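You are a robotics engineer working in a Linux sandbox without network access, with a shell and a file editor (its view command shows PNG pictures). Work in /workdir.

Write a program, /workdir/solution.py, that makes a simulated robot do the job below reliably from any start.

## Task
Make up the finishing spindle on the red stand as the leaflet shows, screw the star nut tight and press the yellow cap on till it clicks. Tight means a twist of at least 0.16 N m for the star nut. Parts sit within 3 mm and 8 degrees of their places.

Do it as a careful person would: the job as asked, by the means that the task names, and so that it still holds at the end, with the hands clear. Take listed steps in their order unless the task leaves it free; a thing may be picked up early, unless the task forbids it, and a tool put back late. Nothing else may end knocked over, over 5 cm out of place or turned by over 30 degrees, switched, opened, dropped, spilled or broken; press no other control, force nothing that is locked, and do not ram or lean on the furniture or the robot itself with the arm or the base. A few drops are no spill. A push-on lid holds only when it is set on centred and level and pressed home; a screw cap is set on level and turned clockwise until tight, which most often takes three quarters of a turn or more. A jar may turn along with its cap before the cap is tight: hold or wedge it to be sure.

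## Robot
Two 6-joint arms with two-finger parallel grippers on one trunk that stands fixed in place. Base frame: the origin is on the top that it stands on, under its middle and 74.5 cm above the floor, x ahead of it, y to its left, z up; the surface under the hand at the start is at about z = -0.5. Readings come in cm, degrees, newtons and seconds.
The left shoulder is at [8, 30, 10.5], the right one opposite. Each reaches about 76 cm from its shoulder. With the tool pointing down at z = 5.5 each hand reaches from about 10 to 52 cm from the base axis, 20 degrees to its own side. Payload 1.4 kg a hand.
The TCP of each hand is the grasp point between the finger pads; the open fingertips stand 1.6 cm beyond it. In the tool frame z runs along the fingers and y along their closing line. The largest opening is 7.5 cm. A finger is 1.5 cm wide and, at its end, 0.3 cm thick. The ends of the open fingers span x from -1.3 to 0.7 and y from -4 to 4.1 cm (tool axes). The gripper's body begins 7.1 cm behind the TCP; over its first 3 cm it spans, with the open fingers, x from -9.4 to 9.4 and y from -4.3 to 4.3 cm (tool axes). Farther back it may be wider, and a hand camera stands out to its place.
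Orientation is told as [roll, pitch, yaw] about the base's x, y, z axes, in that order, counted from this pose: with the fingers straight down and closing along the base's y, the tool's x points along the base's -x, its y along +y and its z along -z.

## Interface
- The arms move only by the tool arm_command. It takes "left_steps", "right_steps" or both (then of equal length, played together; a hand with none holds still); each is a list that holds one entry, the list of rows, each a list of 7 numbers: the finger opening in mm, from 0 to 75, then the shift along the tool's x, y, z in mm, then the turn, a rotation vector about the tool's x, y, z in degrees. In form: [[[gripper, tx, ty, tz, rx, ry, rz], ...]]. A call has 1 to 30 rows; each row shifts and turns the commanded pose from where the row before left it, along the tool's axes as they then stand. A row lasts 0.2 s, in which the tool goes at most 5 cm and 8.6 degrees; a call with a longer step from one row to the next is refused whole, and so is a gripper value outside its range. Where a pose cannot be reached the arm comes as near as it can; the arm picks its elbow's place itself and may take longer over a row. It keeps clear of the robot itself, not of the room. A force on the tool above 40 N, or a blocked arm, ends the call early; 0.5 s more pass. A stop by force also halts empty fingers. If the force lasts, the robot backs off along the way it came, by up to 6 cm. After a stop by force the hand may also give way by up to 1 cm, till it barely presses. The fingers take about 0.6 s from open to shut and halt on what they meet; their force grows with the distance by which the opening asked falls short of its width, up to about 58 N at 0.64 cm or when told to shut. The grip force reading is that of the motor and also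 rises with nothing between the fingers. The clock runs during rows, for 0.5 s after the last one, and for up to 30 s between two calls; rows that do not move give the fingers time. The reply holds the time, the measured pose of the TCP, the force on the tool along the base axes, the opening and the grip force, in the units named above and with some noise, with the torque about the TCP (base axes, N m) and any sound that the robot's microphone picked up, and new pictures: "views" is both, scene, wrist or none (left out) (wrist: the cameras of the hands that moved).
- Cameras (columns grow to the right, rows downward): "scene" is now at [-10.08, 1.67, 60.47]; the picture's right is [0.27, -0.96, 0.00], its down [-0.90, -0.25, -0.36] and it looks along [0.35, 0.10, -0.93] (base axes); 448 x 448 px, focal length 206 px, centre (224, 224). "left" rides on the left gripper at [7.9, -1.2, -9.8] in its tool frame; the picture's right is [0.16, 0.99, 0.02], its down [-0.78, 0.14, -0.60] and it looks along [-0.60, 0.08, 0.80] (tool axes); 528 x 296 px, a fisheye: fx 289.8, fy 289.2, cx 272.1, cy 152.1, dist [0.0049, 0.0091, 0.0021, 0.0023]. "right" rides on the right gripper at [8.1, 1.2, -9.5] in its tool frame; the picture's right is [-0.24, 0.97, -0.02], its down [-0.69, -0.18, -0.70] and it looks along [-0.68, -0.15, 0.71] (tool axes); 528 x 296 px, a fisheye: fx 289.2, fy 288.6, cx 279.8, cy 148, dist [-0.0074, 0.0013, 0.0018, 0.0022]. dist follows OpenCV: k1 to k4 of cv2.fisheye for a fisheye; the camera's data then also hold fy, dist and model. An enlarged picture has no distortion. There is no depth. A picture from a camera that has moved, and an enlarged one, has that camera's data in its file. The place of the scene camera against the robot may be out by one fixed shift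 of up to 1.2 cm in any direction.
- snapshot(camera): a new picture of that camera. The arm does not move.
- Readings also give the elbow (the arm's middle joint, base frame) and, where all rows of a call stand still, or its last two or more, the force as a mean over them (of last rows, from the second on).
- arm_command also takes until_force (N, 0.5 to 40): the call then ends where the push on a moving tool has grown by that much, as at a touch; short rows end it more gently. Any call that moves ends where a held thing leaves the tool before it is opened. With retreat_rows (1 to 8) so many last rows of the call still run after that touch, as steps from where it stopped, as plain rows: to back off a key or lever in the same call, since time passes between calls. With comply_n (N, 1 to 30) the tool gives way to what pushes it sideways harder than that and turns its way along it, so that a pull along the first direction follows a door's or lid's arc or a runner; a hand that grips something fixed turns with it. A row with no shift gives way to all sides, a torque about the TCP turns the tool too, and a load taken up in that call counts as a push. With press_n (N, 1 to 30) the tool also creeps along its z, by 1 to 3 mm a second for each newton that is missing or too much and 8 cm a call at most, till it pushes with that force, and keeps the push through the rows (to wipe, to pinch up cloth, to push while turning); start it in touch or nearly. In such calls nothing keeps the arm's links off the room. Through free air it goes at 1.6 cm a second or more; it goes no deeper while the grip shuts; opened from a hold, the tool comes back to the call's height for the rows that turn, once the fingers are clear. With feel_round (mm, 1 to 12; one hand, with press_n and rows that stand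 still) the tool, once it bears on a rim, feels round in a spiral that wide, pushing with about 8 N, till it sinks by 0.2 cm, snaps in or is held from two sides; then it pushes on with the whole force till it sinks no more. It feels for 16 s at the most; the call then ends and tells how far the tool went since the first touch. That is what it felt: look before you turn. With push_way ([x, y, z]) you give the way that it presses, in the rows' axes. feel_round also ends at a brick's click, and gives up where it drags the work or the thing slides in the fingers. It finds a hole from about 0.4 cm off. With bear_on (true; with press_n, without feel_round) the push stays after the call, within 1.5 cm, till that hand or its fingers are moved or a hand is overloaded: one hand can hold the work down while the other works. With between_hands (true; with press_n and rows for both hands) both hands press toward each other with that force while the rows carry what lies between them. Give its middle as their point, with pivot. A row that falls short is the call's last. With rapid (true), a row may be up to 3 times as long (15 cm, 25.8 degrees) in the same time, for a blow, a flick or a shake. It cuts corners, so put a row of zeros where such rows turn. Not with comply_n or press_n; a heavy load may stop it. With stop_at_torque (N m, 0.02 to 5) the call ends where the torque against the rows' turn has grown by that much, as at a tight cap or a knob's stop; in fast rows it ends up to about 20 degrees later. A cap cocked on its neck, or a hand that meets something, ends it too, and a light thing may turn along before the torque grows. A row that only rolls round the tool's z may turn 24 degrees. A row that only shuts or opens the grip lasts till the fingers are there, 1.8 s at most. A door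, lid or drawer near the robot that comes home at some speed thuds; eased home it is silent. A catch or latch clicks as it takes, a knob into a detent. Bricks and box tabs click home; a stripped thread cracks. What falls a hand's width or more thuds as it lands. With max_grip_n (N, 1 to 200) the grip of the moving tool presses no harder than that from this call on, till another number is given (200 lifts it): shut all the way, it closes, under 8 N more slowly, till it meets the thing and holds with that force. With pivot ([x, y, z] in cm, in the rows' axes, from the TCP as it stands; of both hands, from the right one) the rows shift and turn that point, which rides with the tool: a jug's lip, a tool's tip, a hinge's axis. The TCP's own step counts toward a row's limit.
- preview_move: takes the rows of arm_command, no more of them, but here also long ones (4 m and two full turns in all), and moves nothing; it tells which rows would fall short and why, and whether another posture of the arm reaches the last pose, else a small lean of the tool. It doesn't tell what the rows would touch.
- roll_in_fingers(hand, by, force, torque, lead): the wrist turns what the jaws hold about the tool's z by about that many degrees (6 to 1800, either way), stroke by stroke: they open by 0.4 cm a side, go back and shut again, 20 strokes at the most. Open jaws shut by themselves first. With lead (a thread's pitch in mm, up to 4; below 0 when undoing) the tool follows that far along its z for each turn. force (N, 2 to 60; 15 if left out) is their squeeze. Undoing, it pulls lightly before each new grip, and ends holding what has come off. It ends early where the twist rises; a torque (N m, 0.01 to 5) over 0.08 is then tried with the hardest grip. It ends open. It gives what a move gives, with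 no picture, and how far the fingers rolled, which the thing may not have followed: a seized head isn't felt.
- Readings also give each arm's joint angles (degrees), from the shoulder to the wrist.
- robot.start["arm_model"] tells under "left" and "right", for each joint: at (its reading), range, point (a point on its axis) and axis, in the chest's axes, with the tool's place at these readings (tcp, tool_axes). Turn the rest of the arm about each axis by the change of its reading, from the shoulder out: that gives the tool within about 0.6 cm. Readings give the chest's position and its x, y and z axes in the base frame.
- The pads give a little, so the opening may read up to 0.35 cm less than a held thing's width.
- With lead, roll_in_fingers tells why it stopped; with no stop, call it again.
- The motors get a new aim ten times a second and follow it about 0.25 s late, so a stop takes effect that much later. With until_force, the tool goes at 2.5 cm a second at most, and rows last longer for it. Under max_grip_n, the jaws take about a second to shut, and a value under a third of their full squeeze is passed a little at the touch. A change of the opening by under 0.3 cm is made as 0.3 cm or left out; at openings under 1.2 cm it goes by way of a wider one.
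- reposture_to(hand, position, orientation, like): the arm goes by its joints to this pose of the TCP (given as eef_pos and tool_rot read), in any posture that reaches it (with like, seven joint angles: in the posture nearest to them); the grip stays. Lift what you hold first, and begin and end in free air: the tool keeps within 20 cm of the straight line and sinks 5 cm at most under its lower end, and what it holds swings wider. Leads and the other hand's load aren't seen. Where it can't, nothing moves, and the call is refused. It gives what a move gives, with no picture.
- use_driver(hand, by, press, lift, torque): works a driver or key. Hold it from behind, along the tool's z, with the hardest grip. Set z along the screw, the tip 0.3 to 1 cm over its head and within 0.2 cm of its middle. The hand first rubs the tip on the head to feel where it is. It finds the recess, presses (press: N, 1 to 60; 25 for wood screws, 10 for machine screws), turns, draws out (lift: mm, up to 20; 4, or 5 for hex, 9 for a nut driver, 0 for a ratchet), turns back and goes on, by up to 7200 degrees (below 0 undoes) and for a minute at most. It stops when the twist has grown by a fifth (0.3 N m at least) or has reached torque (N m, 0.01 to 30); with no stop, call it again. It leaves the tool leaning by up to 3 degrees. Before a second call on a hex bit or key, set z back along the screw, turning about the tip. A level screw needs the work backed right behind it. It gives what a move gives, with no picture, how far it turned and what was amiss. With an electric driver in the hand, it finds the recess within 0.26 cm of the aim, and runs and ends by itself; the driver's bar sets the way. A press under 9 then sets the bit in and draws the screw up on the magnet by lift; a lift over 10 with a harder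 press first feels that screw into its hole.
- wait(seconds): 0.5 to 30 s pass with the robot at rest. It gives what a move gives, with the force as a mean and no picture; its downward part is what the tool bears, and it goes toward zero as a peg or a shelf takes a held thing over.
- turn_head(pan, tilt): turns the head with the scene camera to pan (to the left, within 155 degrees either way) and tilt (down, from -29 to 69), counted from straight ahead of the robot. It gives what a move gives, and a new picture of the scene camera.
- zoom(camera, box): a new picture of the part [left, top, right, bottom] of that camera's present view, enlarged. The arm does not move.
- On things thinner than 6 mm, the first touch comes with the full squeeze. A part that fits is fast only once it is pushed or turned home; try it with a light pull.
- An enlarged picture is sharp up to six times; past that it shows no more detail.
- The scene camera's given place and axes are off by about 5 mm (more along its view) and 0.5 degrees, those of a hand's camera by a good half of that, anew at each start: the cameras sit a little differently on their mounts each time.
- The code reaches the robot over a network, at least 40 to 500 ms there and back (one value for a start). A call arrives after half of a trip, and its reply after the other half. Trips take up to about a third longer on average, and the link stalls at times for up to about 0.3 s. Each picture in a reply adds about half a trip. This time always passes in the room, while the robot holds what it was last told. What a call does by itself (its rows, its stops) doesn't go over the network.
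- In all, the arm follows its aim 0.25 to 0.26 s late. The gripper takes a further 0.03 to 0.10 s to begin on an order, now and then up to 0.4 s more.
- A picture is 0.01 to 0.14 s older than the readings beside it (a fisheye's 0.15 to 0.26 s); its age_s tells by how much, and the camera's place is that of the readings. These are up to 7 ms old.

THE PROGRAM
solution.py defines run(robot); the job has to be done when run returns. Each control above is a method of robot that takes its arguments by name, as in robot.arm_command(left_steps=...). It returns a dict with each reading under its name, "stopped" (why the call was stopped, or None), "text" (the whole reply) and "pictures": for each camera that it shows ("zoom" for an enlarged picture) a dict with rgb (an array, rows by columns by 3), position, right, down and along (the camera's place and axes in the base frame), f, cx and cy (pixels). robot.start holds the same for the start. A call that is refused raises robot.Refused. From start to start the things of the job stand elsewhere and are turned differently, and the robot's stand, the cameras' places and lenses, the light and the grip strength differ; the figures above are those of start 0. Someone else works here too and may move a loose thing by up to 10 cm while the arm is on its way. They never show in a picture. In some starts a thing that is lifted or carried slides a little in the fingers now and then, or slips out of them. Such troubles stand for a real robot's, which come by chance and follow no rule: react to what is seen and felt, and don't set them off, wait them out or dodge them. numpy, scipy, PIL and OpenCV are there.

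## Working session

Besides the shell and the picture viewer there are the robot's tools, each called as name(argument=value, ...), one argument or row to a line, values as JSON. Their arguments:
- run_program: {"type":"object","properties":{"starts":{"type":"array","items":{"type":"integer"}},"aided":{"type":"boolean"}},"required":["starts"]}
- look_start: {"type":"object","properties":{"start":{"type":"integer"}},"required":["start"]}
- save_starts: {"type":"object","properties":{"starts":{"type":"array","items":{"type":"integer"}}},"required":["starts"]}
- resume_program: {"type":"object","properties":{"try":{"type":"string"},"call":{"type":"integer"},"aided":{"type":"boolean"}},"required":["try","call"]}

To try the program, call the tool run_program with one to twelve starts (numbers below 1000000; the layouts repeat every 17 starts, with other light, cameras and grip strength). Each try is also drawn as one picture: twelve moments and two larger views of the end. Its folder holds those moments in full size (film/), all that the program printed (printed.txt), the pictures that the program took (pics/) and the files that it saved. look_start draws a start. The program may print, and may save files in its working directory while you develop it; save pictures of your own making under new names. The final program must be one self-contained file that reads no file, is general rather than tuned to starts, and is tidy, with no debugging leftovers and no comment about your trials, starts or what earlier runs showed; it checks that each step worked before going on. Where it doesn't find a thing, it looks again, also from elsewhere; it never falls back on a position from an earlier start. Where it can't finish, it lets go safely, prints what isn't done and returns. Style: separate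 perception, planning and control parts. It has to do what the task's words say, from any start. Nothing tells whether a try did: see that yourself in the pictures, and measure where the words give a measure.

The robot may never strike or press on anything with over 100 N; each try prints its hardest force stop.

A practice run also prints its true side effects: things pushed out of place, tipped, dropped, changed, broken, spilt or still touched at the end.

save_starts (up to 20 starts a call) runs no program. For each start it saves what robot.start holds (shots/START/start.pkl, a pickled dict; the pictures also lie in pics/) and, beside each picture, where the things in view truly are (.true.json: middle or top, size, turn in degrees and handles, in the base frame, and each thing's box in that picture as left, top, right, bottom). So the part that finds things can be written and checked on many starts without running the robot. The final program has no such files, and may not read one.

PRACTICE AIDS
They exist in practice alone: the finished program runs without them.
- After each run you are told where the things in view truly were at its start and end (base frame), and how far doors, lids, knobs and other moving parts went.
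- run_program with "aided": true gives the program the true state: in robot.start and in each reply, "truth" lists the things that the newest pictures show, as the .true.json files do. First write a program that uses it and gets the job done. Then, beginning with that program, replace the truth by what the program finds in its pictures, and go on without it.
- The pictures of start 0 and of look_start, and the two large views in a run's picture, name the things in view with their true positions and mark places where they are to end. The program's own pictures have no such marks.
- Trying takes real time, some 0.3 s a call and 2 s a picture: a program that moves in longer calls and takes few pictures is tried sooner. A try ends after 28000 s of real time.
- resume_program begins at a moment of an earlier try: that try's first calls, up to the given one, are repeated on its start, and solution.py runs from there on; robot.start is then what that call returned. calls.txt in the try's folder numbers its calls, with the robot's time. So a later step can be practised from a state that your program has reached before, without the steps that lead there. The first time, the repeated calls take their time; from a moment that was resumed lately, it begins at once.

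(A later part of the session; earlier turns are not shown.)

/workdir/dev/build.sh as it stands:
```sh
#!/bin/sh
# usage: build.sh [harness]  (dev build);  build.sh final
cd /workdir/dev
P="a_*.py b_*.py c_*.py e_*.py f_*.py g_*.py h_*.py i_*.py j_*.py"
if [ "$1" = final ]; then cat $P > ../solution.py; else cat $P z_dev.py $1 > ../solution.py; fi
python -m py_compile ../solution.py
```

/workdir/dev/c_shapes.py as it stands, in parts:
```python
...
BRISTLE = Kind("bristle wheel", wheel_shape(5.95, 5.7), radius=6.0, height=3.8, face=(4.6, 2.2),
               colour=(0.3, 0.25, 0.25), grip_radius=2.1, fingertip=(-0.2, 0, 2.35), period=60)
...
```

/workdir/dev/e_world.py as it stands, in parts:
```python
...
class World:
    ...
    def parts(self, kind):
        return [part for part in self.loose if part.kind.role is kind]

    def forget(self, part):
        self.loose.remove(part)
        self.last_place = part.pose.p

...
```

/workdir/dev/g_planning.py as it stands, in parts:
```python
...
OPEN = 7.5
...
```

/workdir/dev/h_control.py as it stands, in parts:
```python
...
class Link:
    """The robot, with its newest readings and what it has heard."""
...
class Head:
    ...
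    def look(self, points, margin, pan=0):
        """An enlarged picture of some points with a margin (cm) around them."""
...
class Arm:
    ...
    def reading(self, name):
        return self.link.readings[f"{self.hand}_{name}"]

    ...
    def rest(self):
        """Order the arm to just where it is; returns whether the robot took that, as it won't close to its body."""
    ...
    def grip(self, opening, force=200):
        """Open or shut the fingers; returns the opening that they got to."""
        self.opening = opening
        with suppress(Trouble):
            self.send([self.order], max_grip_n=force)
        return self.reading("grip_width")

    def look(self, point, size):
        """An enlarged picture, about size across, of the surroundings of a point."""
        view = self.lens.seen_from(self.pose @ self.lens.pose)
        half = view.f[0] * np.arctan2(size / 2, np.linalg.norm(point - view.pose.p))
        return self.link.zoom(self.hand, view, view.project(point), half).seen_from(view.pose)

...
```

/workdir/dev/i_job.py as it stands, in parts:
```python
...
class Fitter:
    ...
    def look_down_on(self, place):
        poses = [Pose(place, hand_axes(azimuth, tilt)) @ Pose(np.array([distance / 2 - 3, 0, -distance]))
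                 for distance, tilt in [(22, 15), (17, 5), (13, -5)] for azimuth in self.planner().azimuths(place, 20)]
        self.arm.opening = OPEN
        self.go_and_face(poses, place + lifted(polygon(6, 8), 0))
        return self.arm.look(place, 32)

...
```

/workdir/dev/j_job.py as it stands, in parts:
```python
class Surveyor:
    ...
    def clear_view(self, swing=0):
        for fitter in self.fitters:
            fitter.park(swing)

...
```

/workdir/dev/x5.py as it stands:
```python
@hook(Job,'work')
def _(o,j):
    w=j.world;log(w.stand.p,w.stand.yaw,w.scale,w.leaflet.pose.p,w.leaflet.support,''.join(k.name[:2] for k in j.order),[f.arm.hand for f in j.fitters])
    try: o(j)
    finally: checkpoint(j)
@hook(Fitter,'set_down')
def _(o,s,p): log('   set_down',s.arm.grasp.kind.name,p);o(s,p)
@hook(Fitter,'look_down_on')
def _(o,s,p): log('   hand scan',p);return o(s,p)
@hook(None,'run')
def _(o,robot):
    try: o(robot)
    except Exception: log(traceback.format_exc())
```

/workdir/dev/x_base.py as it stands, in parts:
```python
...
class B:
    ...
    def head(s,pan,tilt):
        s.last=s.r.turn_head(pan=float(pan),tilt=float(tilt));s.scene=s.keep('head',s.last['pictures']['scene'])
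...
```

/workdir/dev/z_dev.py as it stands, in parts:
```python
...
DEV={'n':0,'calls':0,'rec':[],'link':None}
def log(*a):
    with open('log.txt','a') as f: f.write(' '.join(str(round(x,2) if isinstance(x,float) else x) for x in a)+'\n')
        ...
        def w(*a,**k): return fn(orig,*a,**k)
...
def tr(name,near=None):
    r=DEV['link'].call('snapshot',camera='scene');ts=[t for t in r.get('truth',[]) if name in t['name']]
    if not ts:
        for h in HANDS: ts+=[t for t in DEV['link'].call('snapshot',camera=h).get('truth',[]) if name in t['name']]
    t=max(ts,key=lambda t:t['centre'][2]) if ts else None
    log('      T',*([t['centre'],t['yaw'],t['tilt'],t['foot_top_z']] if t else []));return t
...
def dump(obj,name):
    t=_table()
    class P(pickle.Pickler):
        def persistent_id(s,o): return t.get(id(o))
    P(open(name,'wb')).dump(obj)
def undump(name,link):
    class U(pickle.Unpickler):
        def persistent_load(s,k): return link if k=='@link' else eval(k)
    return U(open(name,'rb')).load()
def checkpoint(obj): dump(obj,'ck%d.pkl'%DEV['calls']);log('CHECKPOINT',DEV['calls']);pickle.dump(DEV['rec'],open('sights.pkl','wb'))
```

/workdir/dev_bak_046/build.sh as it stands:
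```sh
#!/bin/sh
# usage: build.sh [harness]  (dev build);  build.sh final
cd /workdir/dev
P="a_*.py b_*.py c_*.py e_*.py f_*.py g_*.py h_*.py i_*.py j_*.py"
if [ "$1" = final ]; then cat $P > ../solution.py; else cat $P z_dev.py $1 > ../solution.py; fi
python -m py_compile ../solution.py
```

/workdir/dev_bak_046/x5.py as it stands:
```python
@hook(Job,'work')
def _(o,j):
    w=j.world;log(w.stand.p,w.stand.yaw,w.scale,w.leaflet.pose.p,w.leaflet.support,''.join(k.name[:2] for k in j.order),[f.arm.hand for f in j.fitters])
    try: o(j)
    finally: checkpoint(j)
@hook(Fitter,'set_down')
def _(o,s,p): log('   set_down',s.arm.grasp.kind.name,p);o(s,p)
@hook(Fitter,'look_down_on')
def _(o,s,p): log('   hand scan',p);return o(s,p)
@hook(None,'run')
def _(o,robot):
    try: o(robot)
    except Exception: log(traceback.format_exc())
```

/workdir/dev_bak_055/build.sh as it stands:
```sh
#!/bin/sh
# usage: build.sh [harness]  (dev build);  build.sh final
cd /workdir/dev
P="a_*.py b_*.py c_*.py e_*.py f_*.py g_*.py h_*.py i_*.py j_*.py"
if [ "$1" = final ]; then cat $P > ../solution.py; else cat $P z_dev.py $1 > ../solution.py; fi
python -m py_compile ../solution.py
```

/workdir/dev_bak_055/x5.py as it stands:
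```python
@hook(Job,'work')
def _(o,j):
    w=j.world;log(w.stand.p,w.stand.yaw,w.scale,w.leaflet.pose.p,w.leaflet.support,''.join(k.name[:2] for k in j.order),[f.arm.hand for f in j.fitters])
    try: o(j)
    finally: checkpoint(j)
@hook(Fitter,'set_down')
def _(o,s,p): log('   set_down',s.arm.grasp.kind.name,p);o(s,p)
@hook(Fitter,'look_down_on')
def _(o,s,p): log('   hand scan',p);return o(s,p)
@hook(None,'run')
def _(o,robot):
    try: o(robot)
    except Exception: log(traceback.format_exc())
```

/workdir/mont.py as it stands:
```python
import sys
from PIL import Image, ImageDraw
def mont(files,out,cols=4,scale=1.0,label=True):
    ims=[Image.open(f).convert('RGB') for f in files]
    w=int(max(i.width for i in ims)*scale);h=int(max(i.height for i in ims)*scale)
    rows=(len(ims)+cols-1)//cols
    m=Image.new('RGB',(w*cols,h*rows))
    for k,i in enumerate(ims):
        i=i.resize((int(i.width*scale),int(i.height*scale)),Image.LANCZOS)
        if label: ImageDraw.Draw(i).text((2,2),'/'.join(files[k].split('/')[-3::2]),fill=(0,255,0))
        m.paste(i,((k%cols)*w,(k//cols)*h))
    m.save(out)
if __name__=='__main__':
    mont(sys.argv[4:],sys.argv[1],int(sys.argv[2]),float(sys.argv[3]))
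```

```bash
cd /workdir && cat dev/b_fitting.py
```

```text
# ======================================================================================
# Perception: shapes and how they are fitted to the edges in a picture
# ======================================================================================


def polygon(radius, corners, start=0.0, at=(0.0, 0.0)):
    return radius * heading(start + np.arange(corners) * 360.0 / corners)[:, :2] + at


def lifted(points, z):
    return np.column_stack([points, np.full(len(points), float(z))])


def hidden_by(planes, points, eye):
    """Which lines of sight from points to eye pass through a convex solid."""
    depth = points @ planes[:, :3].T + planes[:, 3] + 0.01
    slope = (eye - points) @ planes[:, :3].T
    cross = -depth / np.where(np.abs(slope) < 1e-9, 1e-9, slope)
    enter = np.where(slope < 0, cross, 0).max(1)
    leave = np.where(slope >= 0, cross, 1).min(1)
    return np.maximum(enter, 0) < np.minimum(leave, 1)


class Shape:
    """Convex solids about an upright axis, and the edges that a camera can see on them."""

    def __init__(self):
        self.solids, self.sides, self.edges = [], [], []

    def line(self, a, b, count):
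        share = (np.arange(count)[:, None] + 0.5) / count
        self.edges.append(np.hstack([a + share * (b - a), np.tile((b - a) / count, (count, 1))]))
        return self

    def loop(self, corners, z, count):
        corners = lifted(corners, z)
        for a, b in zip(corners, np.roll(corners, -1, 0)):
            self.line(a, b, count)
        return self

    def circle(self, radius, z, count, at=(0.0, 0.0), arc=(0.0, 360.0)):
        step = (arc[1] - arc[0]) / count
        angles = arc[0] + (np.arange(count) + 0.5) * step
        self.edges.append(np.hstack([radius * heading(angles) + [*at, z],
                                     radius * np.radians(step) * heading(angles + 90)]))
        return self

    def block(self, lower, z0, upper, z1, count=0):
        lower, upper = lifted(lower, z0), lifted(upper, z1)
        self.solids.append(np.unique(ConvexHull(np.vstack([lower, upper])).equations.round(6), axis=0))
        for a, b in zip(lower, upper) if count else ():
            self.line(a, b, count)
        return self

    def barrel(self, r0, z0, r1, z1, count=0, at=(0.0, 0.0)):
        if count:
            self.sides.append((np.array([*at, 0.0]), r0, z0, r1, z1, count))
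        return self.block(polygon(r0, 24, at=at), z0, polygon(r1, 24, at=at), z1)

    def add(self, other, z):
        self.solids += [planes - np.outer(planes[:, 2], [0, 0, 0, z]) for planes in other.solids]
        self.sides += [(at, r0, z0 + z, r1, z1 + z, count) for at, r0, z0, r1, z1, count in other.sides]
        self.edges += [edges + [0, 0, z, 0, 0, 0] for edges in other.edges]
        return self

    def all_edges(self, eye):
        edges = list(self.edges)
        for at, r0, z0, r1, z1, count in self.sides:
            sight = eye - at
            cosine = (r0 + (r1 - r0) * (sight[2] - z0) / (z1 - z0)) / max(np.hypot(*sight[:2]), 1e-6)
            share = (np.arange(count)[:, None] + 0.5) / count
            for sign in (-1, 1):
                out = heading(bearing(sight) + sign * np.degrees(np.arccos(np.clip(cosine, -1, 1))))
                a, b = at + r0 * out + z0 * UP, at + r1 * out + z1 * UP
                along = (b - a) / count * (abs(cosine) < 1)
                edges.append(np.hstack([a + share * (b - a), np.tile(along, (count, 1))]))
        return np.vstack(edges)

    def visible(self, points, eye):
        seen = np.ones(len(points), bool)
        for planes in self.solids:
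            seen[seen] = ~hidden_by(planes, points[seen], eye)
        return seen

    def outline(self, eye):
        """Points on the visible edges, and the stretch of edge that each stands for."""
        edges = self.all_edges(eye)
        edges = edges[self.visible(edges[:, :3], eye)]
        return edges[:, :3], edges[:, 3:]


class ToppledShape:
    """A shape that is turned over into a frame. An end that is seen edge-on counts as a single line."""

    def __init__(self, shape, frame):
        self.shape, self.frame = shape, frame

    def outline(self, eye):
        eye = self.frame.inverse()(eye)
        points, along = self.shape.outline(eye)
        aside = 0.12 * np.linalg.norm(eye) * UP
        clear = self.shape.visible(points, eye + aside) & self.shape.visible(points, eye - aside)
        return self.frame(points[clear]), along[clear] @ self.frame.R.T


@dataclass
class Sighting:
    """A shape where a picture shows it. Support is the share of its outline that lies on edges."""

    shape: Shape
    pose: Pose
    scale: float
    support: float = 0.0

    def point(self, z):
        return self.pose.p + self.pose.axis * z * self.scale

    def nudged(self, step):
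        pose = self.pose.turned(step[3:6], self.pose.p).shifted(step[:3])
        return replace(self, pose=pose, scale=self.scale * (1 + step[6]))


class Edges:
    """The edges in one view."""

    def __init__(self, view, blur=1.0):
        self.view = view
        tone = cv2.GaussianBlur(view.rgb.astype(np.float32), (0, 0), blur)
        level = 32 * (cv2.GaussianBlur(tone, (0, 0), 7) + 25)
        self.gx, self.gy = cv2.Scharr(tone, -1, 1, 0) / level, cv2.Scharr(tone, -1, 0, 1) / level
        xx, yy, xy = (self.gx ** 2).sum(2), (self.gy ** 2).sum(2), (self.gx * self.gy).sum(2)
        self.floor = max(3.5 * np.sqrt(np.percentile(xx + yy, 35)), 0.012 / blur)
        strongest = cv2.dilate(xx + yy, np.ones((2 * int(blur + 0.5) + 1,) * 2, np.uint8))
        self.grain = np.dstack([xx - yy, 2 * xy]) / (0.5 * (xx + yy + strongest) + self.floor ** 2)[..., None]

    def trace(self, sighting, border=2):
        """The visible outline: points, pixels, normals in the picture and lengths in pixels."""
        view = self.view
        points, along = sighting.shape.outline(sighting.pose.inverse()(view.pose.p) / sighting.scale)
        points, along = sighting.pose(points * sighting.scale), along * sighting.scale @ sighting.pose.R.T
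        pixels = view.project(points)
        tangent = view.project(points + along / 2) - view.project(points - along / 2)
        length = np.linalg.norm(tangent, axis=1)
        keep = view.shows(pixels, border) & (length > 1e-3)
        return points[keep], pixels[keep], unit(tangent[keep, ::-1] * [1, -1]), length[keep]

    @staticmethod
    def sample(image, pixels):
        flat = pixels.astype(np.float32).reshape(1, -1, 2)
        values = [cv2.remap(image, flat[:, first:first + 32000], None, cv2.INTER_LINEAR)
                  for first in range(0, flat.shape[1], 32000)]
        return np.concatenate(values, 1).reshape(pixels.shape[:-1] + image.shape[2:])

    @staticmethod
    def doubled(normals):
        return np.column_stack([normals[:, 0] ** 2 - normals[:, 1] ** 2, 2 * normals[:, 0] * normals[:, 1]])

    def rated(self, sighting):
        _, pixels, normals, length = self.trace(sighting)
        if len(pixels) < 12:
            return replace(sighting, support=0.0)
        agreement = (self.sample(self.grain, pixels) * self.doubled(normals)).sum(1)
        return replace(sighting, support=float(np.average(agreement, weights=np.sqrt(length))))

    def slid(self, sighting, reach, level=False):
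        """The sighting moved across the view, by up to reach, to where its outline matches best."""
        points, pixels, normals, length = self.trace(sighting, -60)
        if len(pixels) < 12:
            return replace(sighting, support=0.0)
        middle = points.mean(0)
        span = int(min(reach * self.view.pixels_per_cm(middle), 220)) + 1
        pad = span + 61
        grain = [cv2.copyMakeBorder(self.grain[..., k], pad, pad, pad, pad, cv2.BORDER_CONSTANT) for k in (0, 1)]
        weights = self.doubled(normals) * (np.sqrt(length) / np.sqrt(length).sum())[:, None]
        score = np.zeros((2 * span + 1,) * 2, np.float32)
        for (u, v), weight in zip(np.rint(pixels).astype(int) + pad - span, weights):
            for k in (0, 1):
                cv2.scaleAdd(grain[k][v:v + 2 * span + 1, u:u + 2 * span + 1], weight[k], score, score)
        _, best, _, place = cv2.minMaxLoc(score)
        pixel = self.view.project(middle) + np.array(place) - span
        if level:
            moved = self.view.on_level(pixel, middle[2])
        else:
            moved = self.view.pose.p + self.view.rays(pixel) * np.linalg.norm(middle - self.view.pose.p)
        return replace(sighting, pose=sighting.pose.shifted(moved - middle), support=best)

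    def offsets(self, pixels, normals, reach):
        """How far along each normal the nearest clear edge lies, and how clear it is."""
        steps = np.arange(-reach - 0.5, reach + 0.75, 0.5)
        across = pixels[:, None] + steps[:, None] * normals[:, None]
        tangents = normals[:, None, ::-1] * [1, -1]
        gx, gy = (sum(self.sample(g, across + k * tangents) for k in (-1.5, 0, 1.5)) / 3 for g in (self.gx, self.gy))
        nx, ny = normals[:, None, :1], normals[:, None, 1:]
        rise = np.linalg.norm(gx * nx + gy * ny, axis=2)
        skew = np.linalg.norm(gx * ny - gy * nx, axis=2)[:, 1:-1]
        before, here, after = rise[:, :-2], rise[:, 1:-1], rise[:, 2:]
        clear = here ** 2 / (here ** 2 + self.floor ** 2 + 9 * skew ** 2) * ((here >= before) & (here > after))
        pick = (clear * np.sqrt(here) * np.exp(-(steps[1:-1] / reach) ** 2)).argmax(1)
        before, here, after, clear = (a[np.arange(len(pick)), pick] for a in (before, here, after, clear))
        fine = 0.25 * (after - before) / np.maximum(2 * here - before - after, 1e-9)
        return steps[1:-1][pick] + np.clip(fine, -0.25, 0.25), clear

    def equations(self, sighting, reach):
        """Weighted linear equations for the step (shift, turn, growth) that puts the outline on the edges."""
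        points, pixels, normals, length = self.trace(sighting)
        if len(pixels) < 12:
            return np.zeros((0, 7)), np.zeros(0)
        offset, clear = self.offsets(pixels, normals, reach)
        pull = np.stack([((self.view.project(points + 1e-3 * e) - pixels) * normals).sum(1) / 1e-3
                         for e in np.eye(3)], 1)
        arm = points - sighting.pose.p
        rows = np.column_stack([pull, np.radians(np.cross(arm, pull)), (arm * pull).sum(1)])
        weight = clear * np.sqrt(np.minimum(length / 4, 1) / (1 + (offset / (0.35 * reach)) ** 2)) / 0.6
        return rows * weight[:, None], offset * weight


def refine(sighting, pictures, freedom, reaches=(4, 3, 2, 2, 1.5, 1.5)):
    """Fit a sighting to the edges of some pictures. Freedom: likely error in x, y, z, the turns and the scale."""
    freedom = np.asarray(freedom, float)
    total = np.zeros(7)
    for reach in reaches:
        rows, offsets = (np.concatenate(a) for a in zip(*(edges.equations(sighting, reach) for edges in pictures)))
        rows = rows * freedom
        step = np.linalg.solve(rows.T @ rows + np.eye(7), rows.T @ offsets - total)
        total += step
        sighting = sighting.nudged(step * freedom)
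    return replace(sighting, support=float(np.mean([edges.rated(sighting).support for edges in pictures])))


def best_of(sightings):
    return max(sightings, key=lambda sighting: sighting.support)


def search(view, guesses, reach, freedom, level=False, doubt=lambda found: 0):
    """Slide every guess over a half-size picture, then fit the most promising ones at full size."""
    coarse, fine = Edges(view.halved()), Edges(view)
    rough = [coarse.slid(guess, reach, level) for guess in guesses]
    rough.sort(key=lambda found: doubt(found) - found.support)
    return best_of([refine(refine(found, [coarse], freedom, (5, 4, 3, 2)), [fine], freedom)
                    for found in rough[:4 + len(rough) // 8]])


def variations(guess, view, depths=(0,), nods=(0,), leans=(0,), spins=(0,)):
    """A guess nearer and farther, tipped towards the camera and sideways, and spun about its axis."""
    ray = unit(guess.pose.p - view.pose.p)
    across = unit(np.cross(ray, guess.pose.axis))
    ahead = np.cross(guess.pose.axis, across)
    return [guess.nudged([*(depth * ray), *(nod * across + lean * ahead + spin * guess.pose.axis), 0])
            for depth, nod, lean, spin in itertools.product(depths, nods, leans, spins)]
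```

```bash
cd /workdir && cat > dev/x13.py <<'EOF'
def run(robot):
    link=Link(robot);DEV['link']=link;DEV['F']=True
    try:
        t=tr('bristle');log(t)
        j=undump('/workdir/runs/055_start556/ck227.pkl',link);w=j.world
        j.surveyor.head.pan=None
        for p in w.parts(BRISTLE): w.forget(p)
        for f in j.fitters: f.arm.rest();f.arm.opening=f.arm.reading('grip_width');f.arm.grip(OPEN)
        j.surveyor.clear_view()
        t=tr('bristle');c=np.array(t['centre']);log(w.table,w.scale)
        view=j.surveyor.head.look([c],9)
        cv2.imwrite('a.png',view.rgb[...,::-1]);dump((view,w),'a.pkl')
        f=j.fitters[1] if c[1]<0 else j.fitters[0]
        view=f.look_down_on(np.append(c[:2],w.table))
        cv2.imwrite('b.png',view.rgb[...,::-1]);dump((view,w),'b.pkl')
        tr('bristle')
        checkpoint(j)
    except Exception: log(traceback.format_exc())
EOF
dev/build.sh x13.py
```

```text
(no output)
```

resume_program(
  try="runs/055_start556",
  call=256,
  aided=true,
)

```text
start 556: the program ran to its end; ended at 452 s after 13 calls; force stops 0; side effects: none; picture: runs/058_start556/film.png
truly, at the start (base frame, cm): spindle flange middle [19.5, -19.1, -0.1], turned 173.0 degrees; scouring drum middle [39.0, -23.0, 1.2], turned -128.0 degrees; short spacer middle [24.8, 10.0, 0.1], turned -64.0 degrees; bristle wheel middle [37.1, 47.1, 1.2], turned 11.0 degrees; long spacer middle [36.1, 3.1, 0.5], turned 84.0 degrees; calico mop middle [43.7, -41.3, 1.2], turned -78.0 degrees; spindle flange middle [26.0, -32.7, -0.1], turned -100.0 degrees; star nut middle [14.7, 21.8, 0.4], turned -40.0 degrees; thread cap middle [31.4, 8.0, 0.4], turned 105.0 degrees; spindle leaflet middle [57.5, -10.1, 11.8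], turned -84.0 degrees; burnishing wax tin middle [62.6, -47.7, 2.7], turned -48.0 degrees; sandal footbed middle [33.5, 72.4, 2.6], turned 2.0 degrees
truly, at the end (base frame, cm): scouring drum middle [26.1, -4.1, 4.8], turned -89.0 degrees; short spacer middle [26.1, -4.1, 7.2], turned -62.0 degrees; bristle wheel middle [22.0, -12.1, 0.5], turned -12.0 degrees; long spacer middle [36.1, 3.1, 0.5], turned 84.0 degrees; calico mop middle [43.7, -41.3, 1.2], turned -78.0 degrees; spindle flange middle [26.0, -32.7, -0.1], turned -100.0 degrees; star nut middle [14.7, 21.8, 0.4], turned -40.0 degrees; thread cap middle [31.4, 8.0, 0.4], turned 105.0 degrees; spindle leaflet middle [57.5, -10.1, 11.8], turned -84.0 degrees
```

```bash
cd /workdir && cut -c1-220 runs/058_start556/log.txt | head -30; python mont.py pics/a.png 2 1 runs/058_start556/a.png runs/058_start556/b.png
```

```text
      T [14.5, -11.2, 0.6] -124.0 88 [-7.1, 8.2]
{'name': 'bristle wheel', 'centre': [14.5, -11.2, 0.6], 'size': [11.1, 11.1, 3.5], 'yaw': -124.0, 'tilt': 88, 'foot_top_z': [-7.1, 8.2]}
  l grip #3 t440 [31.56 34.64 35.81] miss [ 0.   -0.02 -0.01] g 7.49 lag [ 0.15 -0.04 -0.01  0.03  0.14  0.09] 000000 F [-0.9, -0.9, -1.2] M [0.0, -0.01, 0.0]
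  r grip #5 t442 [ 31.95 -34.44  35.71] miss [-0.    0.02  0.  ] g 7.49 lag [-0.08  0.01 -0.   -0.01  0.02  0.03] 000000 F [-0.1, 0.4, 1.0] M [0.0, -0.02, 0.01]
      T [18.0, -13.4, 0.6] -100.0 87 [-7.1, 8.3]
-0.11 0.93
  r swing #11 t451 [ 16.58 -12.2   12.93] miss [ 0.22 -0.49 -0.21] g 7.49 lag [ 0.6   0.75  0.78  0.82 -0.94  0.89] ++++-+ F [1.6, -2.0, 1.8] M [0.0, -0.16, 0.08]
      T [22.0, -12.3, 0.5] -14.0 87 [-7.1, 8.2]
CHECKPOINT 13
```

View /workdir/pics/a.png

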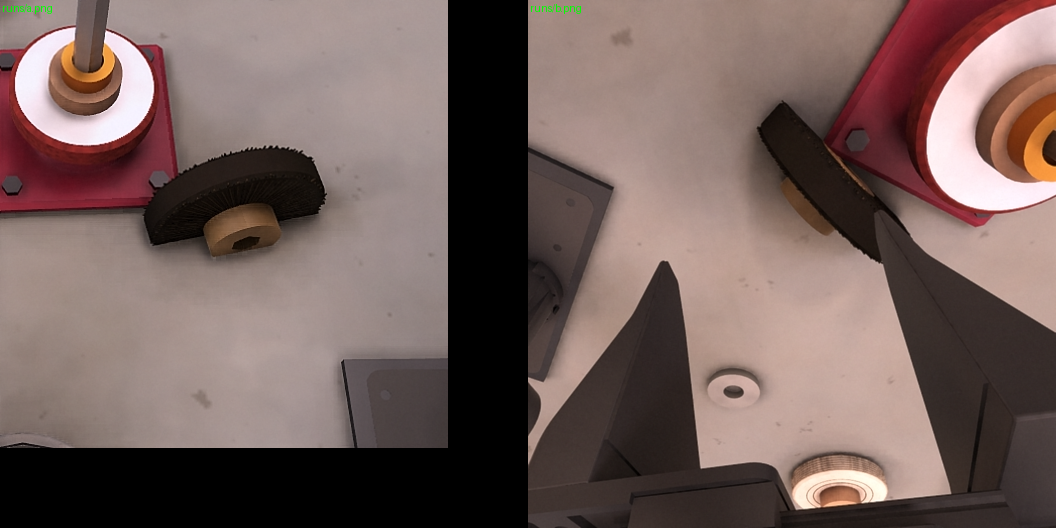

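```bash
cd /workdir; dev/build.sh x5.py
```

```text
(no output)
```

run_program(
  starts=[570,572,573,574,575,576,577,578,579,580,581,582],
)

```text
start 570: the program ran to its end; ended at 1290 s after 675 calls; force stops 0; side effects: none; picture: runs/059_start570/film.png
truly, at the start (base frame, cm): spindle flange middle [20.0, -13.8, -0.3], turned 158.0 degrees; scouring drum middle [46.6, -49.6, 1.1], turned 24.0 degrees; short spacer middle [10.5, -1.3, -0.1], turned 58.0 degrees; bristle wheel middle [30.2, 22.8, 1.1], turned 109.0 degrees; long spacer middle [37.9, 1.4, 0.3], turned -139.0 degrees; calico mop middle [32.5, -35.7, 1.1], turned 45.0 degrees; spindle flange middle [16.8, -26.3, -0.3], turned 66.0 degrees; star nut middle [23.8, 11.1, 0.2], turned -109.0 degrees; thread cap middle [23.8, 5.7, 0.2], turned 7.0 degrees; spindle leaflet middle [53.8, 5.8, 12.5], turned -90.0 degrees; burnishing wax tin middle [66.9, -45.7, 2.3], turned -101.0 degrees
truly, at the end (base frame, cm): scouring drum middle [27.3, -3.6, 4.8], turned 154.0 degrees; bristle wheel middle [27.3, -3.7, 9.8], turned 93.0 degrees; long spacer middle [27.3, -3.6, 12.7], turned -132.0 degrees; calico mop middle [27.3, -3.7, 15.6], turned 94.0 degrees; spindle flange middle [27.4, -3.6, 17.8], turned 124.0 degrees; star nut middle [27.3, -3.7, 19.2], turned -129.0 degrees; thread cap middle [27.3, -3.7, 21.5], turned 22.0 degrees; spindle leaflet middle [53.8, 5.8, 12.5], turned -90.0 degrees

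start 572: the program ran to its end; ended at 1191 s after 643 calls; force stops 0; side effects: none; picture: runs/059_start572/film.png
truly, at the start (base frame, cm): spindle flange middle [36.9, 15.6, -0.1], turned -109.0 degrees; scouring drum middle [25.7, -26.7, 1.3], turned 179.0 degrees; short spacer middle [11.0, -18.0, 0.1], turned -36.0 degrees; bristle wheel middle [39.4, 37.0, 1.3], turned -61.0 degrees; long spacer middle [29.7, 39.3, 0.5], turned -57.0 degrees; calico mop middle [23.1, -43.6, 1.3], turned 167.0 degrees; spindle flange middle [35.6, -11.0, -0.1], turned -19.0 degrees; star nut middle [25.3, 25.1, 0.4], turned -81.0 degrees; thread cap middle [13.7, 1.6, 0.4], turned 8.0 degrees; spindle leaflet middle [55.2, -14.6, 11.8], turned -83.0 degrees; burnishing wax tin middle [60.3, -51.4, 2.2], turned -123.0 degrees; sandal footbed middle [43.6, 70.2, 2.4], turned -6.0 degrees
truly, at the end (base frame, cm): spindle flange middle [25.0, -5.3, 2.8], turned -155.0 degrees; scouring drum middle [25.0, -5.3, 5.1], turned -96.0 degrees; bristle wheel middle [25.0, -5.3, 10.3], turned -158.0 degrees; long spacer middle [25.0, -5.3, 13.2], turned -135.0 degrees; calico mop middle [25.0, -5.3, 16.2], turned -156.0 degrees; spindle flange middle [25.1, -5.3, 18.5], turned -79.0 degrees; star nut middle [25.0, -5.3, 20.0], turned -53.0 degrees; thread cap middle [25.0, -5.3, 22.3], turned -15.0 degrees; spindle leaflet middle [55.2, -14.6, 11.8], turned -83.0 degrees

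start 573: the program ran to its end; ended at 1203 s after 621 calls; force stops 0; side effects: none; picture: runs/059_start573/film.png
truly, at the start (base frame, cm): spindle flange middle [19.5, -19.1, -0.1], turned 173.0 degrees; scouring drum middle [39.0, -23.0, 1.2], turned -128.0 degrees; short spacer middle [24.8, 10.0, 0.1], turned -64.0 degrees; bristle wheel middle [37.1, 47.1, 1.2], turned 11.0 degrees; long spacer middle [36.1, 3.1, 0.5], turned 84.0 degrees; calico mop middle [43.7, -41.3, 1.2], turned -78.0 degrees; spindle flange middle [26.0, -32.7, -0.1], turned -100.0 degrees; star nut middle [14.7, 21.8, 0.4], turned -40.0 degrees; thread cap middle [31.4, 8.0, 0.4], turned 105.0 degrees; spindle leaflet middle [57.5, -10.1, 11.8], turned -84.0 degrees; burnishing wax tin middle [62.6, -47.7, 2.7], turned -48.0 degrees; sandal footbed middle [33.5, 72.4, 2.6], turned 2.0 degrees
truly, at the end (base frame, cm): scouring drum middle [26.0, -4.0, 4.8], turned -88.0 degrees; short spacer middle [26.1, -4.1, 7.2], turned -57.0 degrees; bristle wheel middle [26.1, -4.0, 9.6], turned -89.0 degrees; long spacer middle [26.0, -4.0, 12.3], turned 85.0 degrees; calico mop middle [26.0, -4.1, 15.1], turned 33.0 degrees; spindle flange middle [26.1, -4.1, 17.2], turned -8.0 degrees; star nut middle [26.0, -4.1, 18.6], turned 104.0 degrees; thread cap middle [26.0, -4.1, 20.7], turned 87.0 degrees; spindle leaflet middle [57.5, -10.1, 11.8], turned -84.0 degrees

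start 574: the program ran to its end; ended at 1309 s after 781 calls; force stops 0; side effects: none; picture: runs/059_start574/film.png
truly, at the start (base frame, cm): spindle flange middle [7.0, 11.5, 0.1], turned 122.0 degrees; scouring drum middle [29.6, -29.6, 1.5], turned -107.0 degrees; short spacer middle [24.2, -5.5, 0.4], turned -162.0 degrees; bristle wheel middle [32.7, 29.1, 1.5], turned -31.0 degrees; long spacer middle [28.5, -3.2, 0.8], turned 60.0 degrees; calico mop middle [5.3, -50.3, 1.5], turned 114.0 degrees; spindle flange middle [26.7, -53.9, 0.1], turned 46.0 degrees; star nut middle [25.4, 7.8, 0.7], turned 49.0 degrees; thread cap middle [7.3, -8.5, 0.7], turned -131.0 degrees; spindle leaflet middle [50.3, -21.7, 12.9], turned -93.0 degrees; sandal footbed middle [23.6, 58.4, 2.4], turned -15.0 degrees; burnishing wax tin middle [53.4, -64.1, 2.8], turned -115.0 degrees; jute platform middle [26.5, 68.8, 1.5], turned -15.0 degrees; parts board middle [27.6, 68.4, 1.3], turned -105.0 degrees; valet box leaflet middle [81.3, -15.5, 12.9], turned 77.0 degrees
truly, at the end (base frame, cm): spindle flange middle [19.8, -16.6, 18.4], turned 40.0 degrees; scouring drum middle [19.9, -16.6, 5.3], turned 30.0 degrees; bristle wheel middle [19.8, -16.6, 10.3], turned -91.0 degrees; calico mop middle [19.8, -16.6, 16.2], turned 149.0 degrees; star nut middle [19.8, -16.6, 19.9], turned 112.0 degrees; thread cap middle [19.8, -16.6, 22.1], turned -132.0 degrees; spindle leaflet middle [50.3, -21.7, 12.9], turned -93.0 degrees; sandal footbed middle [23.6, 58.4, 2.4], turned -15.0 degrees

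start 575: the program ran to its end; ended at 1138 s after 674 calls; force stops 0; side effects: none; picture: runs/059_start575/film.png
truly, at the start (base frame, cm): spindle flange middle [21.7, 9.5, 0.2], turned -131.0 degrees; scouring drum middle [19.3, -24.8, 1.6], turned -97.0 degrees; short spacer middle [15.1, -4.5, 0.5], turned -149.0 degrees; bristle wheel middle [35.0, 40.1, 1.6], turned -24.0 degrees; long spacer middle [38.9, 4.4, 0.9], turned 116.0 degrees; calico mop middle [26.3, -57.1, 1.6], turned -132.0 degrees; spindle flange middle [35.8, -25.2, 0.2], turned 112.0 degrees; star nut middle [34.6, 24.1, 0.8], turned 128.0 degrees; thread cap middle [12.5, -14.6, 0.8], turned 131.0 degrees; spindle leaflet middle [54.3, -5.2, 13.0], turned -101.0 degrees; burnishing wax tin middle [63.5, -55.0, 3.1], turned -149.0 degrees; sandal footbed middle [36.6, 65.6, 2.8], turned -1.0 degrees
truly, at the end (base frame, cm): spindle flange middle [25.1, -11.0, 17.6], turned -152.0 degrees; scouring drum middle [25.1, -11.0, 5.1], turned -91.0 degrees; bristle wheel middle [25.1, -11.0, 9.9], turned -92.0 degrees; long spacer middle [25.1, -11.1, 12.7], turned 84.0 degrees; calico mop middle [25.1, -11.0, 15.5], turned -31.0 degrees; star nut middle [25.1, -11.0, 19.0], turned -49.0 degrees; thread cap middle [25.1, -11.0, 21.1], turned 157.0 degrees

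start 576: the program ran to its end; ended at 1372 s after 673 calls; force stops 0; side effects: none; picture: runs/059_start576/film.png
truly, at the start (base frame, cm): spindle flange middle [32.9, -20.4, -0.4], turned -158.0 degrees; scouring drum middle [18.7, -28.4, 1.1], turned -153.0 degrees; short spacer middle [44.2, -39.9, -0.1], turned 153.0 degrees; bristle wheel middle [25.2, 30.8, 1.1], turned -58.0 degrees; long spacer middle [1.5, 15.8, 0.3], turned -165.0 degrees; calico mop middle [27.5, -52.0, 1.1], turned 90.0 degrees; spindle flange middle [29.2, -13.2, -0.4], turned -9.0 degrees; star nut middle [33.0, 51.9, 0.2], turned -150.0 degrees; thread cap middle [34.2, 22.0, 0.2], turned -20.0 degrees; spindle leaflet middle [51.3, 7.0, 13.3], turned -88.0 degrees; burnishing wax tin middle [66.4, -43.3, 2.1], turned 133.0 degrees
truly, at the end (base frame, cm): scouring drum middle [25.4, -2.4, 4.8], turned -86.0 degrees; bristle wheel middle [25.4, -2.4, 10.0], turned -146.0 degrees; calico mop middle [25.4, -2.4, 15.9], turned -145.0 degrees; spindle flange middle [25.4, -2.4, 18.2], turned -54.0 degrees; star nut middle [25.4, -2.4, 19.7], turned 38.0 degrees; thread cap middle [25.4, -2.4, 21.9], turned -62.0 degrees; spindle leaflet middle [51.3, 7.0, 13.3], turned -88.0 degrees

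start 577: the program ran to its end; ended at 1052 s after 610 calls; force stops 0; side effects: none; picture: runs/059_start577/film.png
truly, at the start (base frame, cm): spindle flange middle [39.6, 0.8, -0.6], turned 58.0 degrees; scouring drum middle [26.2, -45.8, 0.8], turned -46.0 degrees; short spacer middle [37.7, -18.4, -0.3], turned -103.0 degrees; bristle wheel middle [33.5, 29.6, 0.8], turned 63.0 degrees; long spacer middle [18.1, -43.0, 0.0], turned 107.0 degrees; calico mop middle [21.1, -64.8, 0.8], turned -82.0 degrees; spindle flange middle [28.6, -5.8, -0.6], turned -130.0 degrees; star nut middle [45.1, 5.5, -0.1], turned 101.0 degrees; spindle leaflet middle [58.9, -20.4, 12.0], turned -83.0 degrees; sandal footbed middle [40.0, 51.8, 1.8], turned 21.0 degrees; jute platform middle [36.2, 62.0, 0.9], turned 21.0 degrees; parts board middle [37.3, 62.4, 0.7], turned -69.0 degrees
truly, at the end (base frame, cm): spindle flange middle [27.6, -19.6, 16.8], turned 38.0 degrees; scouring drum middle [27.6, -19.6, 4.3], turned 31.0 degrees; bristle wheel middle [27.6, -19.6, 9.1], turned 31.0 degrees; calico mop middle [27.6, -19.6, 14.7], turned -28.0 degrees; star nut middle [27.6, -19.5, 18.2], turned 180.0 degrees; thread cap middle [27.6, -19.5, 20.3], turned 140.0 degrees; sandal footbed middle [40.0, 51.8, 1.8], turned 21.0 degrees; spindle leaflet middle [58.9, -20.4, 12.0], turned -83.0 degrees; jute platform middle [36.2, 62.0, 0.9], turned 21.0 degrees

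start 578: the program ran to its end; ended at 1308 s after 654 calls; force stops 0; side effects: none; picture: runs/059_start578/film.png
truly, at the start (base frame, cm): spindle flange middle [44.7, 37.1, -0.1], turned 48.0 degrees; scouring drum middle [-1.9, 17.0, 1.3], turned 95.0 degrees; short spacer middle [8.1, 14.9, 0.2], turned -50.0 degrees; bristle wheel middle [69.5, 25.7, 1.3], turned -54.0 degrees; long spacer middle [29.1, 31.2, 0.6], turned 152.0 degrees; calico mop middle [-12.7, -1.2, 1.3], turned -101.0 degrees; spindle flange middle [41.5, 2.8, -0.1], turned -140.0 degrees; star nut middle [32.1, 2.6, 0.5], turned -118.0 degrees; thread cap middle [21.7, 3.6, 0.5], turned -61.0 degrees; spindle leaflet middle [40.5, -13.8, 13.4], turned -170.0 degrees; valet box leaflet middle [37.9, -49.1, 13.4], turned 16.0 degrees
truly, at the end (base frame, cm): spindle flange middle [30.9, 14.0, 2.7], turned 76.0 degrees; scouring drum middle [30.8, 14.1, 4.9], turned -115.0 degrees; bristle wheel middle [30.8, 14.0, 9.8], turned -55.0 degrees; long spacer middle [30.8, 14.0, 12.6], turned 95.0 degrees; calico mop middle [30.8, 14.0, 15.5], turned -54.0 degrees; spindle flange middle [30.9, 14.0, 17.6], turned -177.0 degrees; star nut middle [30.8, 14.0, 19.0], turned -63.0 degrees; thread cap middle [30.8, 14.0, 21.2], turned -33.0 degrees; spindle leaflet middle [40.5, -13.8, 13.4], turned -170.0 degrees; valet box leaflet middle [37.9, -49.1, 13.4], turned 16.0 degrees

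start 579: the program ran to its end; ended at 1124 s after 689 calls; force stops 0; side effects: none; picture: runs/059_start579/film.png
truly, at the start (base frame, cm): spindle flange middle [47.2, 22.3, 0.1], turned -164.0 degrees; scouring drum middle [19.5, -25.4, 1.6], turned 175.0 degrees; short spacer middle [15.3, 22.3, 0.4], turned 17.0 degrees; bristle wheel middle [25.7, -49.4, 1.6], turned -74.0 degrees; long spacer middle [11.5, -8.4, 0.8], turned 55.0 degrees; calico mop middle [18.9, 37.1, 1.6], turned -89.0 degrees; spindle flange middle [33.1, -21.9, 0.1], turned 42.0 degrees; star nut middle [36.5, 20.0, 0.7], turned 122.0 degrees; thread cap middle [28.6, 11.3, 0.7], turned -34.0 degrees; spindle leaflet middle [57.5, -5.9, 13.0], turned -86.0 degrees; burnishing wax tin middle [59.6, -53.8, 2.7], turned -147.0 degrees; sandal footbed middle [43.0, 70.5, 2.8], turned -6.0 degrees
truly, at the end (base frame, cm): spindle flange middle [25.5, -4.4, 3.0], turned 155.0 degrees; scouring drum middle [25.5, -4.4, 5.3], turned -154.0 degrees; bristle wheel middle [25.5, -4.4, 10.4], turned 25.0 degrees; calico mop middle [25.5, -4.4, 16.2], turned 144.0 degrees; spindle flange middle [25.5, -4.3, 18.4], turned 80.0 degrees; star nut middle [25.5, -4.4, 19.9], turned 70.0 degrees; thread cap middle [25.5, -4.4, 22.1], turned -18.0 degrees

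start 580: the program ran to its end; ended at 1295 s after 656 calls; force stops 0; side effects: none; picture: runs/059_start580/film.png
truly, at the start (base frame, cm): spindle flange middle [26.8, -0.7, 0.0], turned -159.0 degrees; scouring drum middle [15.8, -49.9, 1.5], turned 103.0 degrees; short spacer middle [25.2, -38.6, 0.3], turned -122.0 degrees; bristle wheel middle [36.8, -52.1, 1.5], turned 141.0 degrees; long spacer middle [20.0, 14.1, 0.7], turned -60.0 degrees; calico mop middle [39.0, 19.8, 1.5], turned -144.0 degrees; spindle flange middle [21.3, -9.6, 0.0], turned 117.0 degrees; star nut middle [40.0, -12.3, 0.6], turned 67.0 degrees; thread cap middle [12.3, -1.1, 0.6], turned 93.0 degrees; spindle leaflet middle [57.8, -10.8, 12.0], turned -76.0 degrees; sandal footbed middle [30.7, 55.2, 2.4], turned 5.0 degrees; jute platform middle [29.7, 66.2, 1.5], turned 5.0 degrees; parts board middle [30.9, 66.3, 1.3], turned -85.0 degrees; sole cement tin middle [77.8, 40.7, 4.8], turned 152.0 degrees
truly, at the end (base frame, cm): spindle flange middle [25.6, -20.5, 3.0], turned -160.0 degrees; scouring drum middle [25.6, -20.5, 5.3], turned -147.0 degrees; bristle wheel middle [25.5, -20.5, 10.4], turned 154.0 degrees; calico mop middle [25.5, -20.5, 16.4], turned 152.0 degrees; spindle flange middle [25.5, -20.5, 18.7], turned 170.0 degrees; star nut middle [25.5, -20.5, 20.1], turned 129.0 degrees; thread cap middle [25.5, -20.5, 22.4], turned 31.0 degrees; sandal footbed middle [30.7, 55.2, 2.4], turned 5.0 degrees; spindle leaflet middle [57.8, -10.8, 12.0], turned -76.0 degrees

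start 581: the program ran to its end; ended at 449 s after 282 calls; force stops 0; side effects: none; picture: runs/059_start581/film.png
truly, at the start (base frame, cm): spindle flange middle [14.4, 11.5, -0.3], turned -82.0 degrees; scouring drum middle [14.7, -7.6, 1.1], turned -62.0 degrees; short spacer middle [37.2, 21.5, -0.1], turned -72.0 degrees; bristle wheel middle [14.1, 54.7, 1.1], turned -75.0 degrees; long spacer middle [25.3, 27.2, 0.3], turned -38.0 degrees; calico mop middle [29.7, -31.8, 1.1], turned -121.0 degrees; spindle flange middle [31.2, -8.8, -0.3], turned -137.0 degrees; star nut middle [32.8, -0.8, 0.2], turned 54.0 degrees; thread cap middle [31.5, 38.3, 0.2], turned 164.0 degrees; spindle leaflet middle [58.4, 19.2, 12.5], turned -93.0 degrees; burnishing wax tin middle [55.2, -39.5, 2.2], turned -132.0 degrees; oddments tray middle [13.5, -62.0, 0.4], turned -129.0 degrees
truly, at the end (base frame, cm): spindle flange middle [14.4, 11.5, -0.3], turned -82.0 degrees; scouring drum middle [26.6, 11.9, 4.7], turned -37.0 degrees; short spacer middle [26.6, 11.9, 7.1], turned -101.0 degrees; bristle wheel middle [26.6, 11.9, 9.6], turned -157.0 degrees; long spacer middle [27.9, 20.7, 0.8], turned 140.0 degrees; calico mop middle [29.7, -31.8, 1.1], turned -121.0 degrees; star nut middle [32.8, -0.8, 0.2], turned 54.0 degrees; thread cap middle [31.5, 38.3, 0.2], turned 164.0 degrees; spindle leaflet middle [58.4, 19.2, 12.5], turned -93.0 degrees

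start 582: the program ran to its end; ended at 1085 s after 661 calls; force stops 0; side effects: none; picture: runs/059_start582/film.png
truly, at the start (base frame, cm): spindle flange middle [38.4, -10.2, 0.3], turned -120.0 degrees; scouring drum middle [36.6, -48.5, 1.8], turned -94.0 degrees; short spacer middle [12.4, -50.5, 0.6], turned 146.0 degrees; bristle wheel middle [27.9, 17.7, 1.8], turned 1.0 degrees; long spacer middle [36.4, -17.9, 1.0], turned 82.0 degrees; calico mop middle [16.8, -62.5, 1.8], turned 35.0 degrees; spindle flange middle [35.8, -34.6, 0.3], turned -179.0 degrees; star nut middle [15.2, 7.6, 0.9], turned -66.0 degrees; thread cap middle [27.2, -1.5, 0.9], turned -46.0 degrees; spindle leaflet middle [56.1, -16.3, 14.2], turned -91.0 degrees; sandal footbed middle [39.2, 56.0, 2.8], turned -2.0 degrees; jute platform middle [39.7, 67.8, 1.9], turned -2.0 degrees; parts board middle [40.9, 67.7, 1.7], turned -92.0 degrees; burnishing wax tin middle [65.2, -63.1, 2.7], turned -122.0 degrees
truly, at the end (base frame, cm): spindle flange middle [26.0, -20.3, 18.6], turned -81.0 degrees; scouring drum middle [26.0, -20.2, 5.5], turned -32.0 degrees; bristle wheel middle [26.0, -20.3, 10.5], turned -92.0 degrees; calico mop middle [26.0, -20.2, 16.4], turned 91.0 degrees; star nut middle [26.0, -20.2, 20.1], turned -35.0 degrees; thread cap middle [26.0, -20.2, 22.3], turned -53.0 degrees; spindle leaflet middle [56.1, -16.3, 14.2], turned -91.0 degrees; sandal footbed middle [39.2, 56.0, 2.8], turned -2.0 degrees
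```

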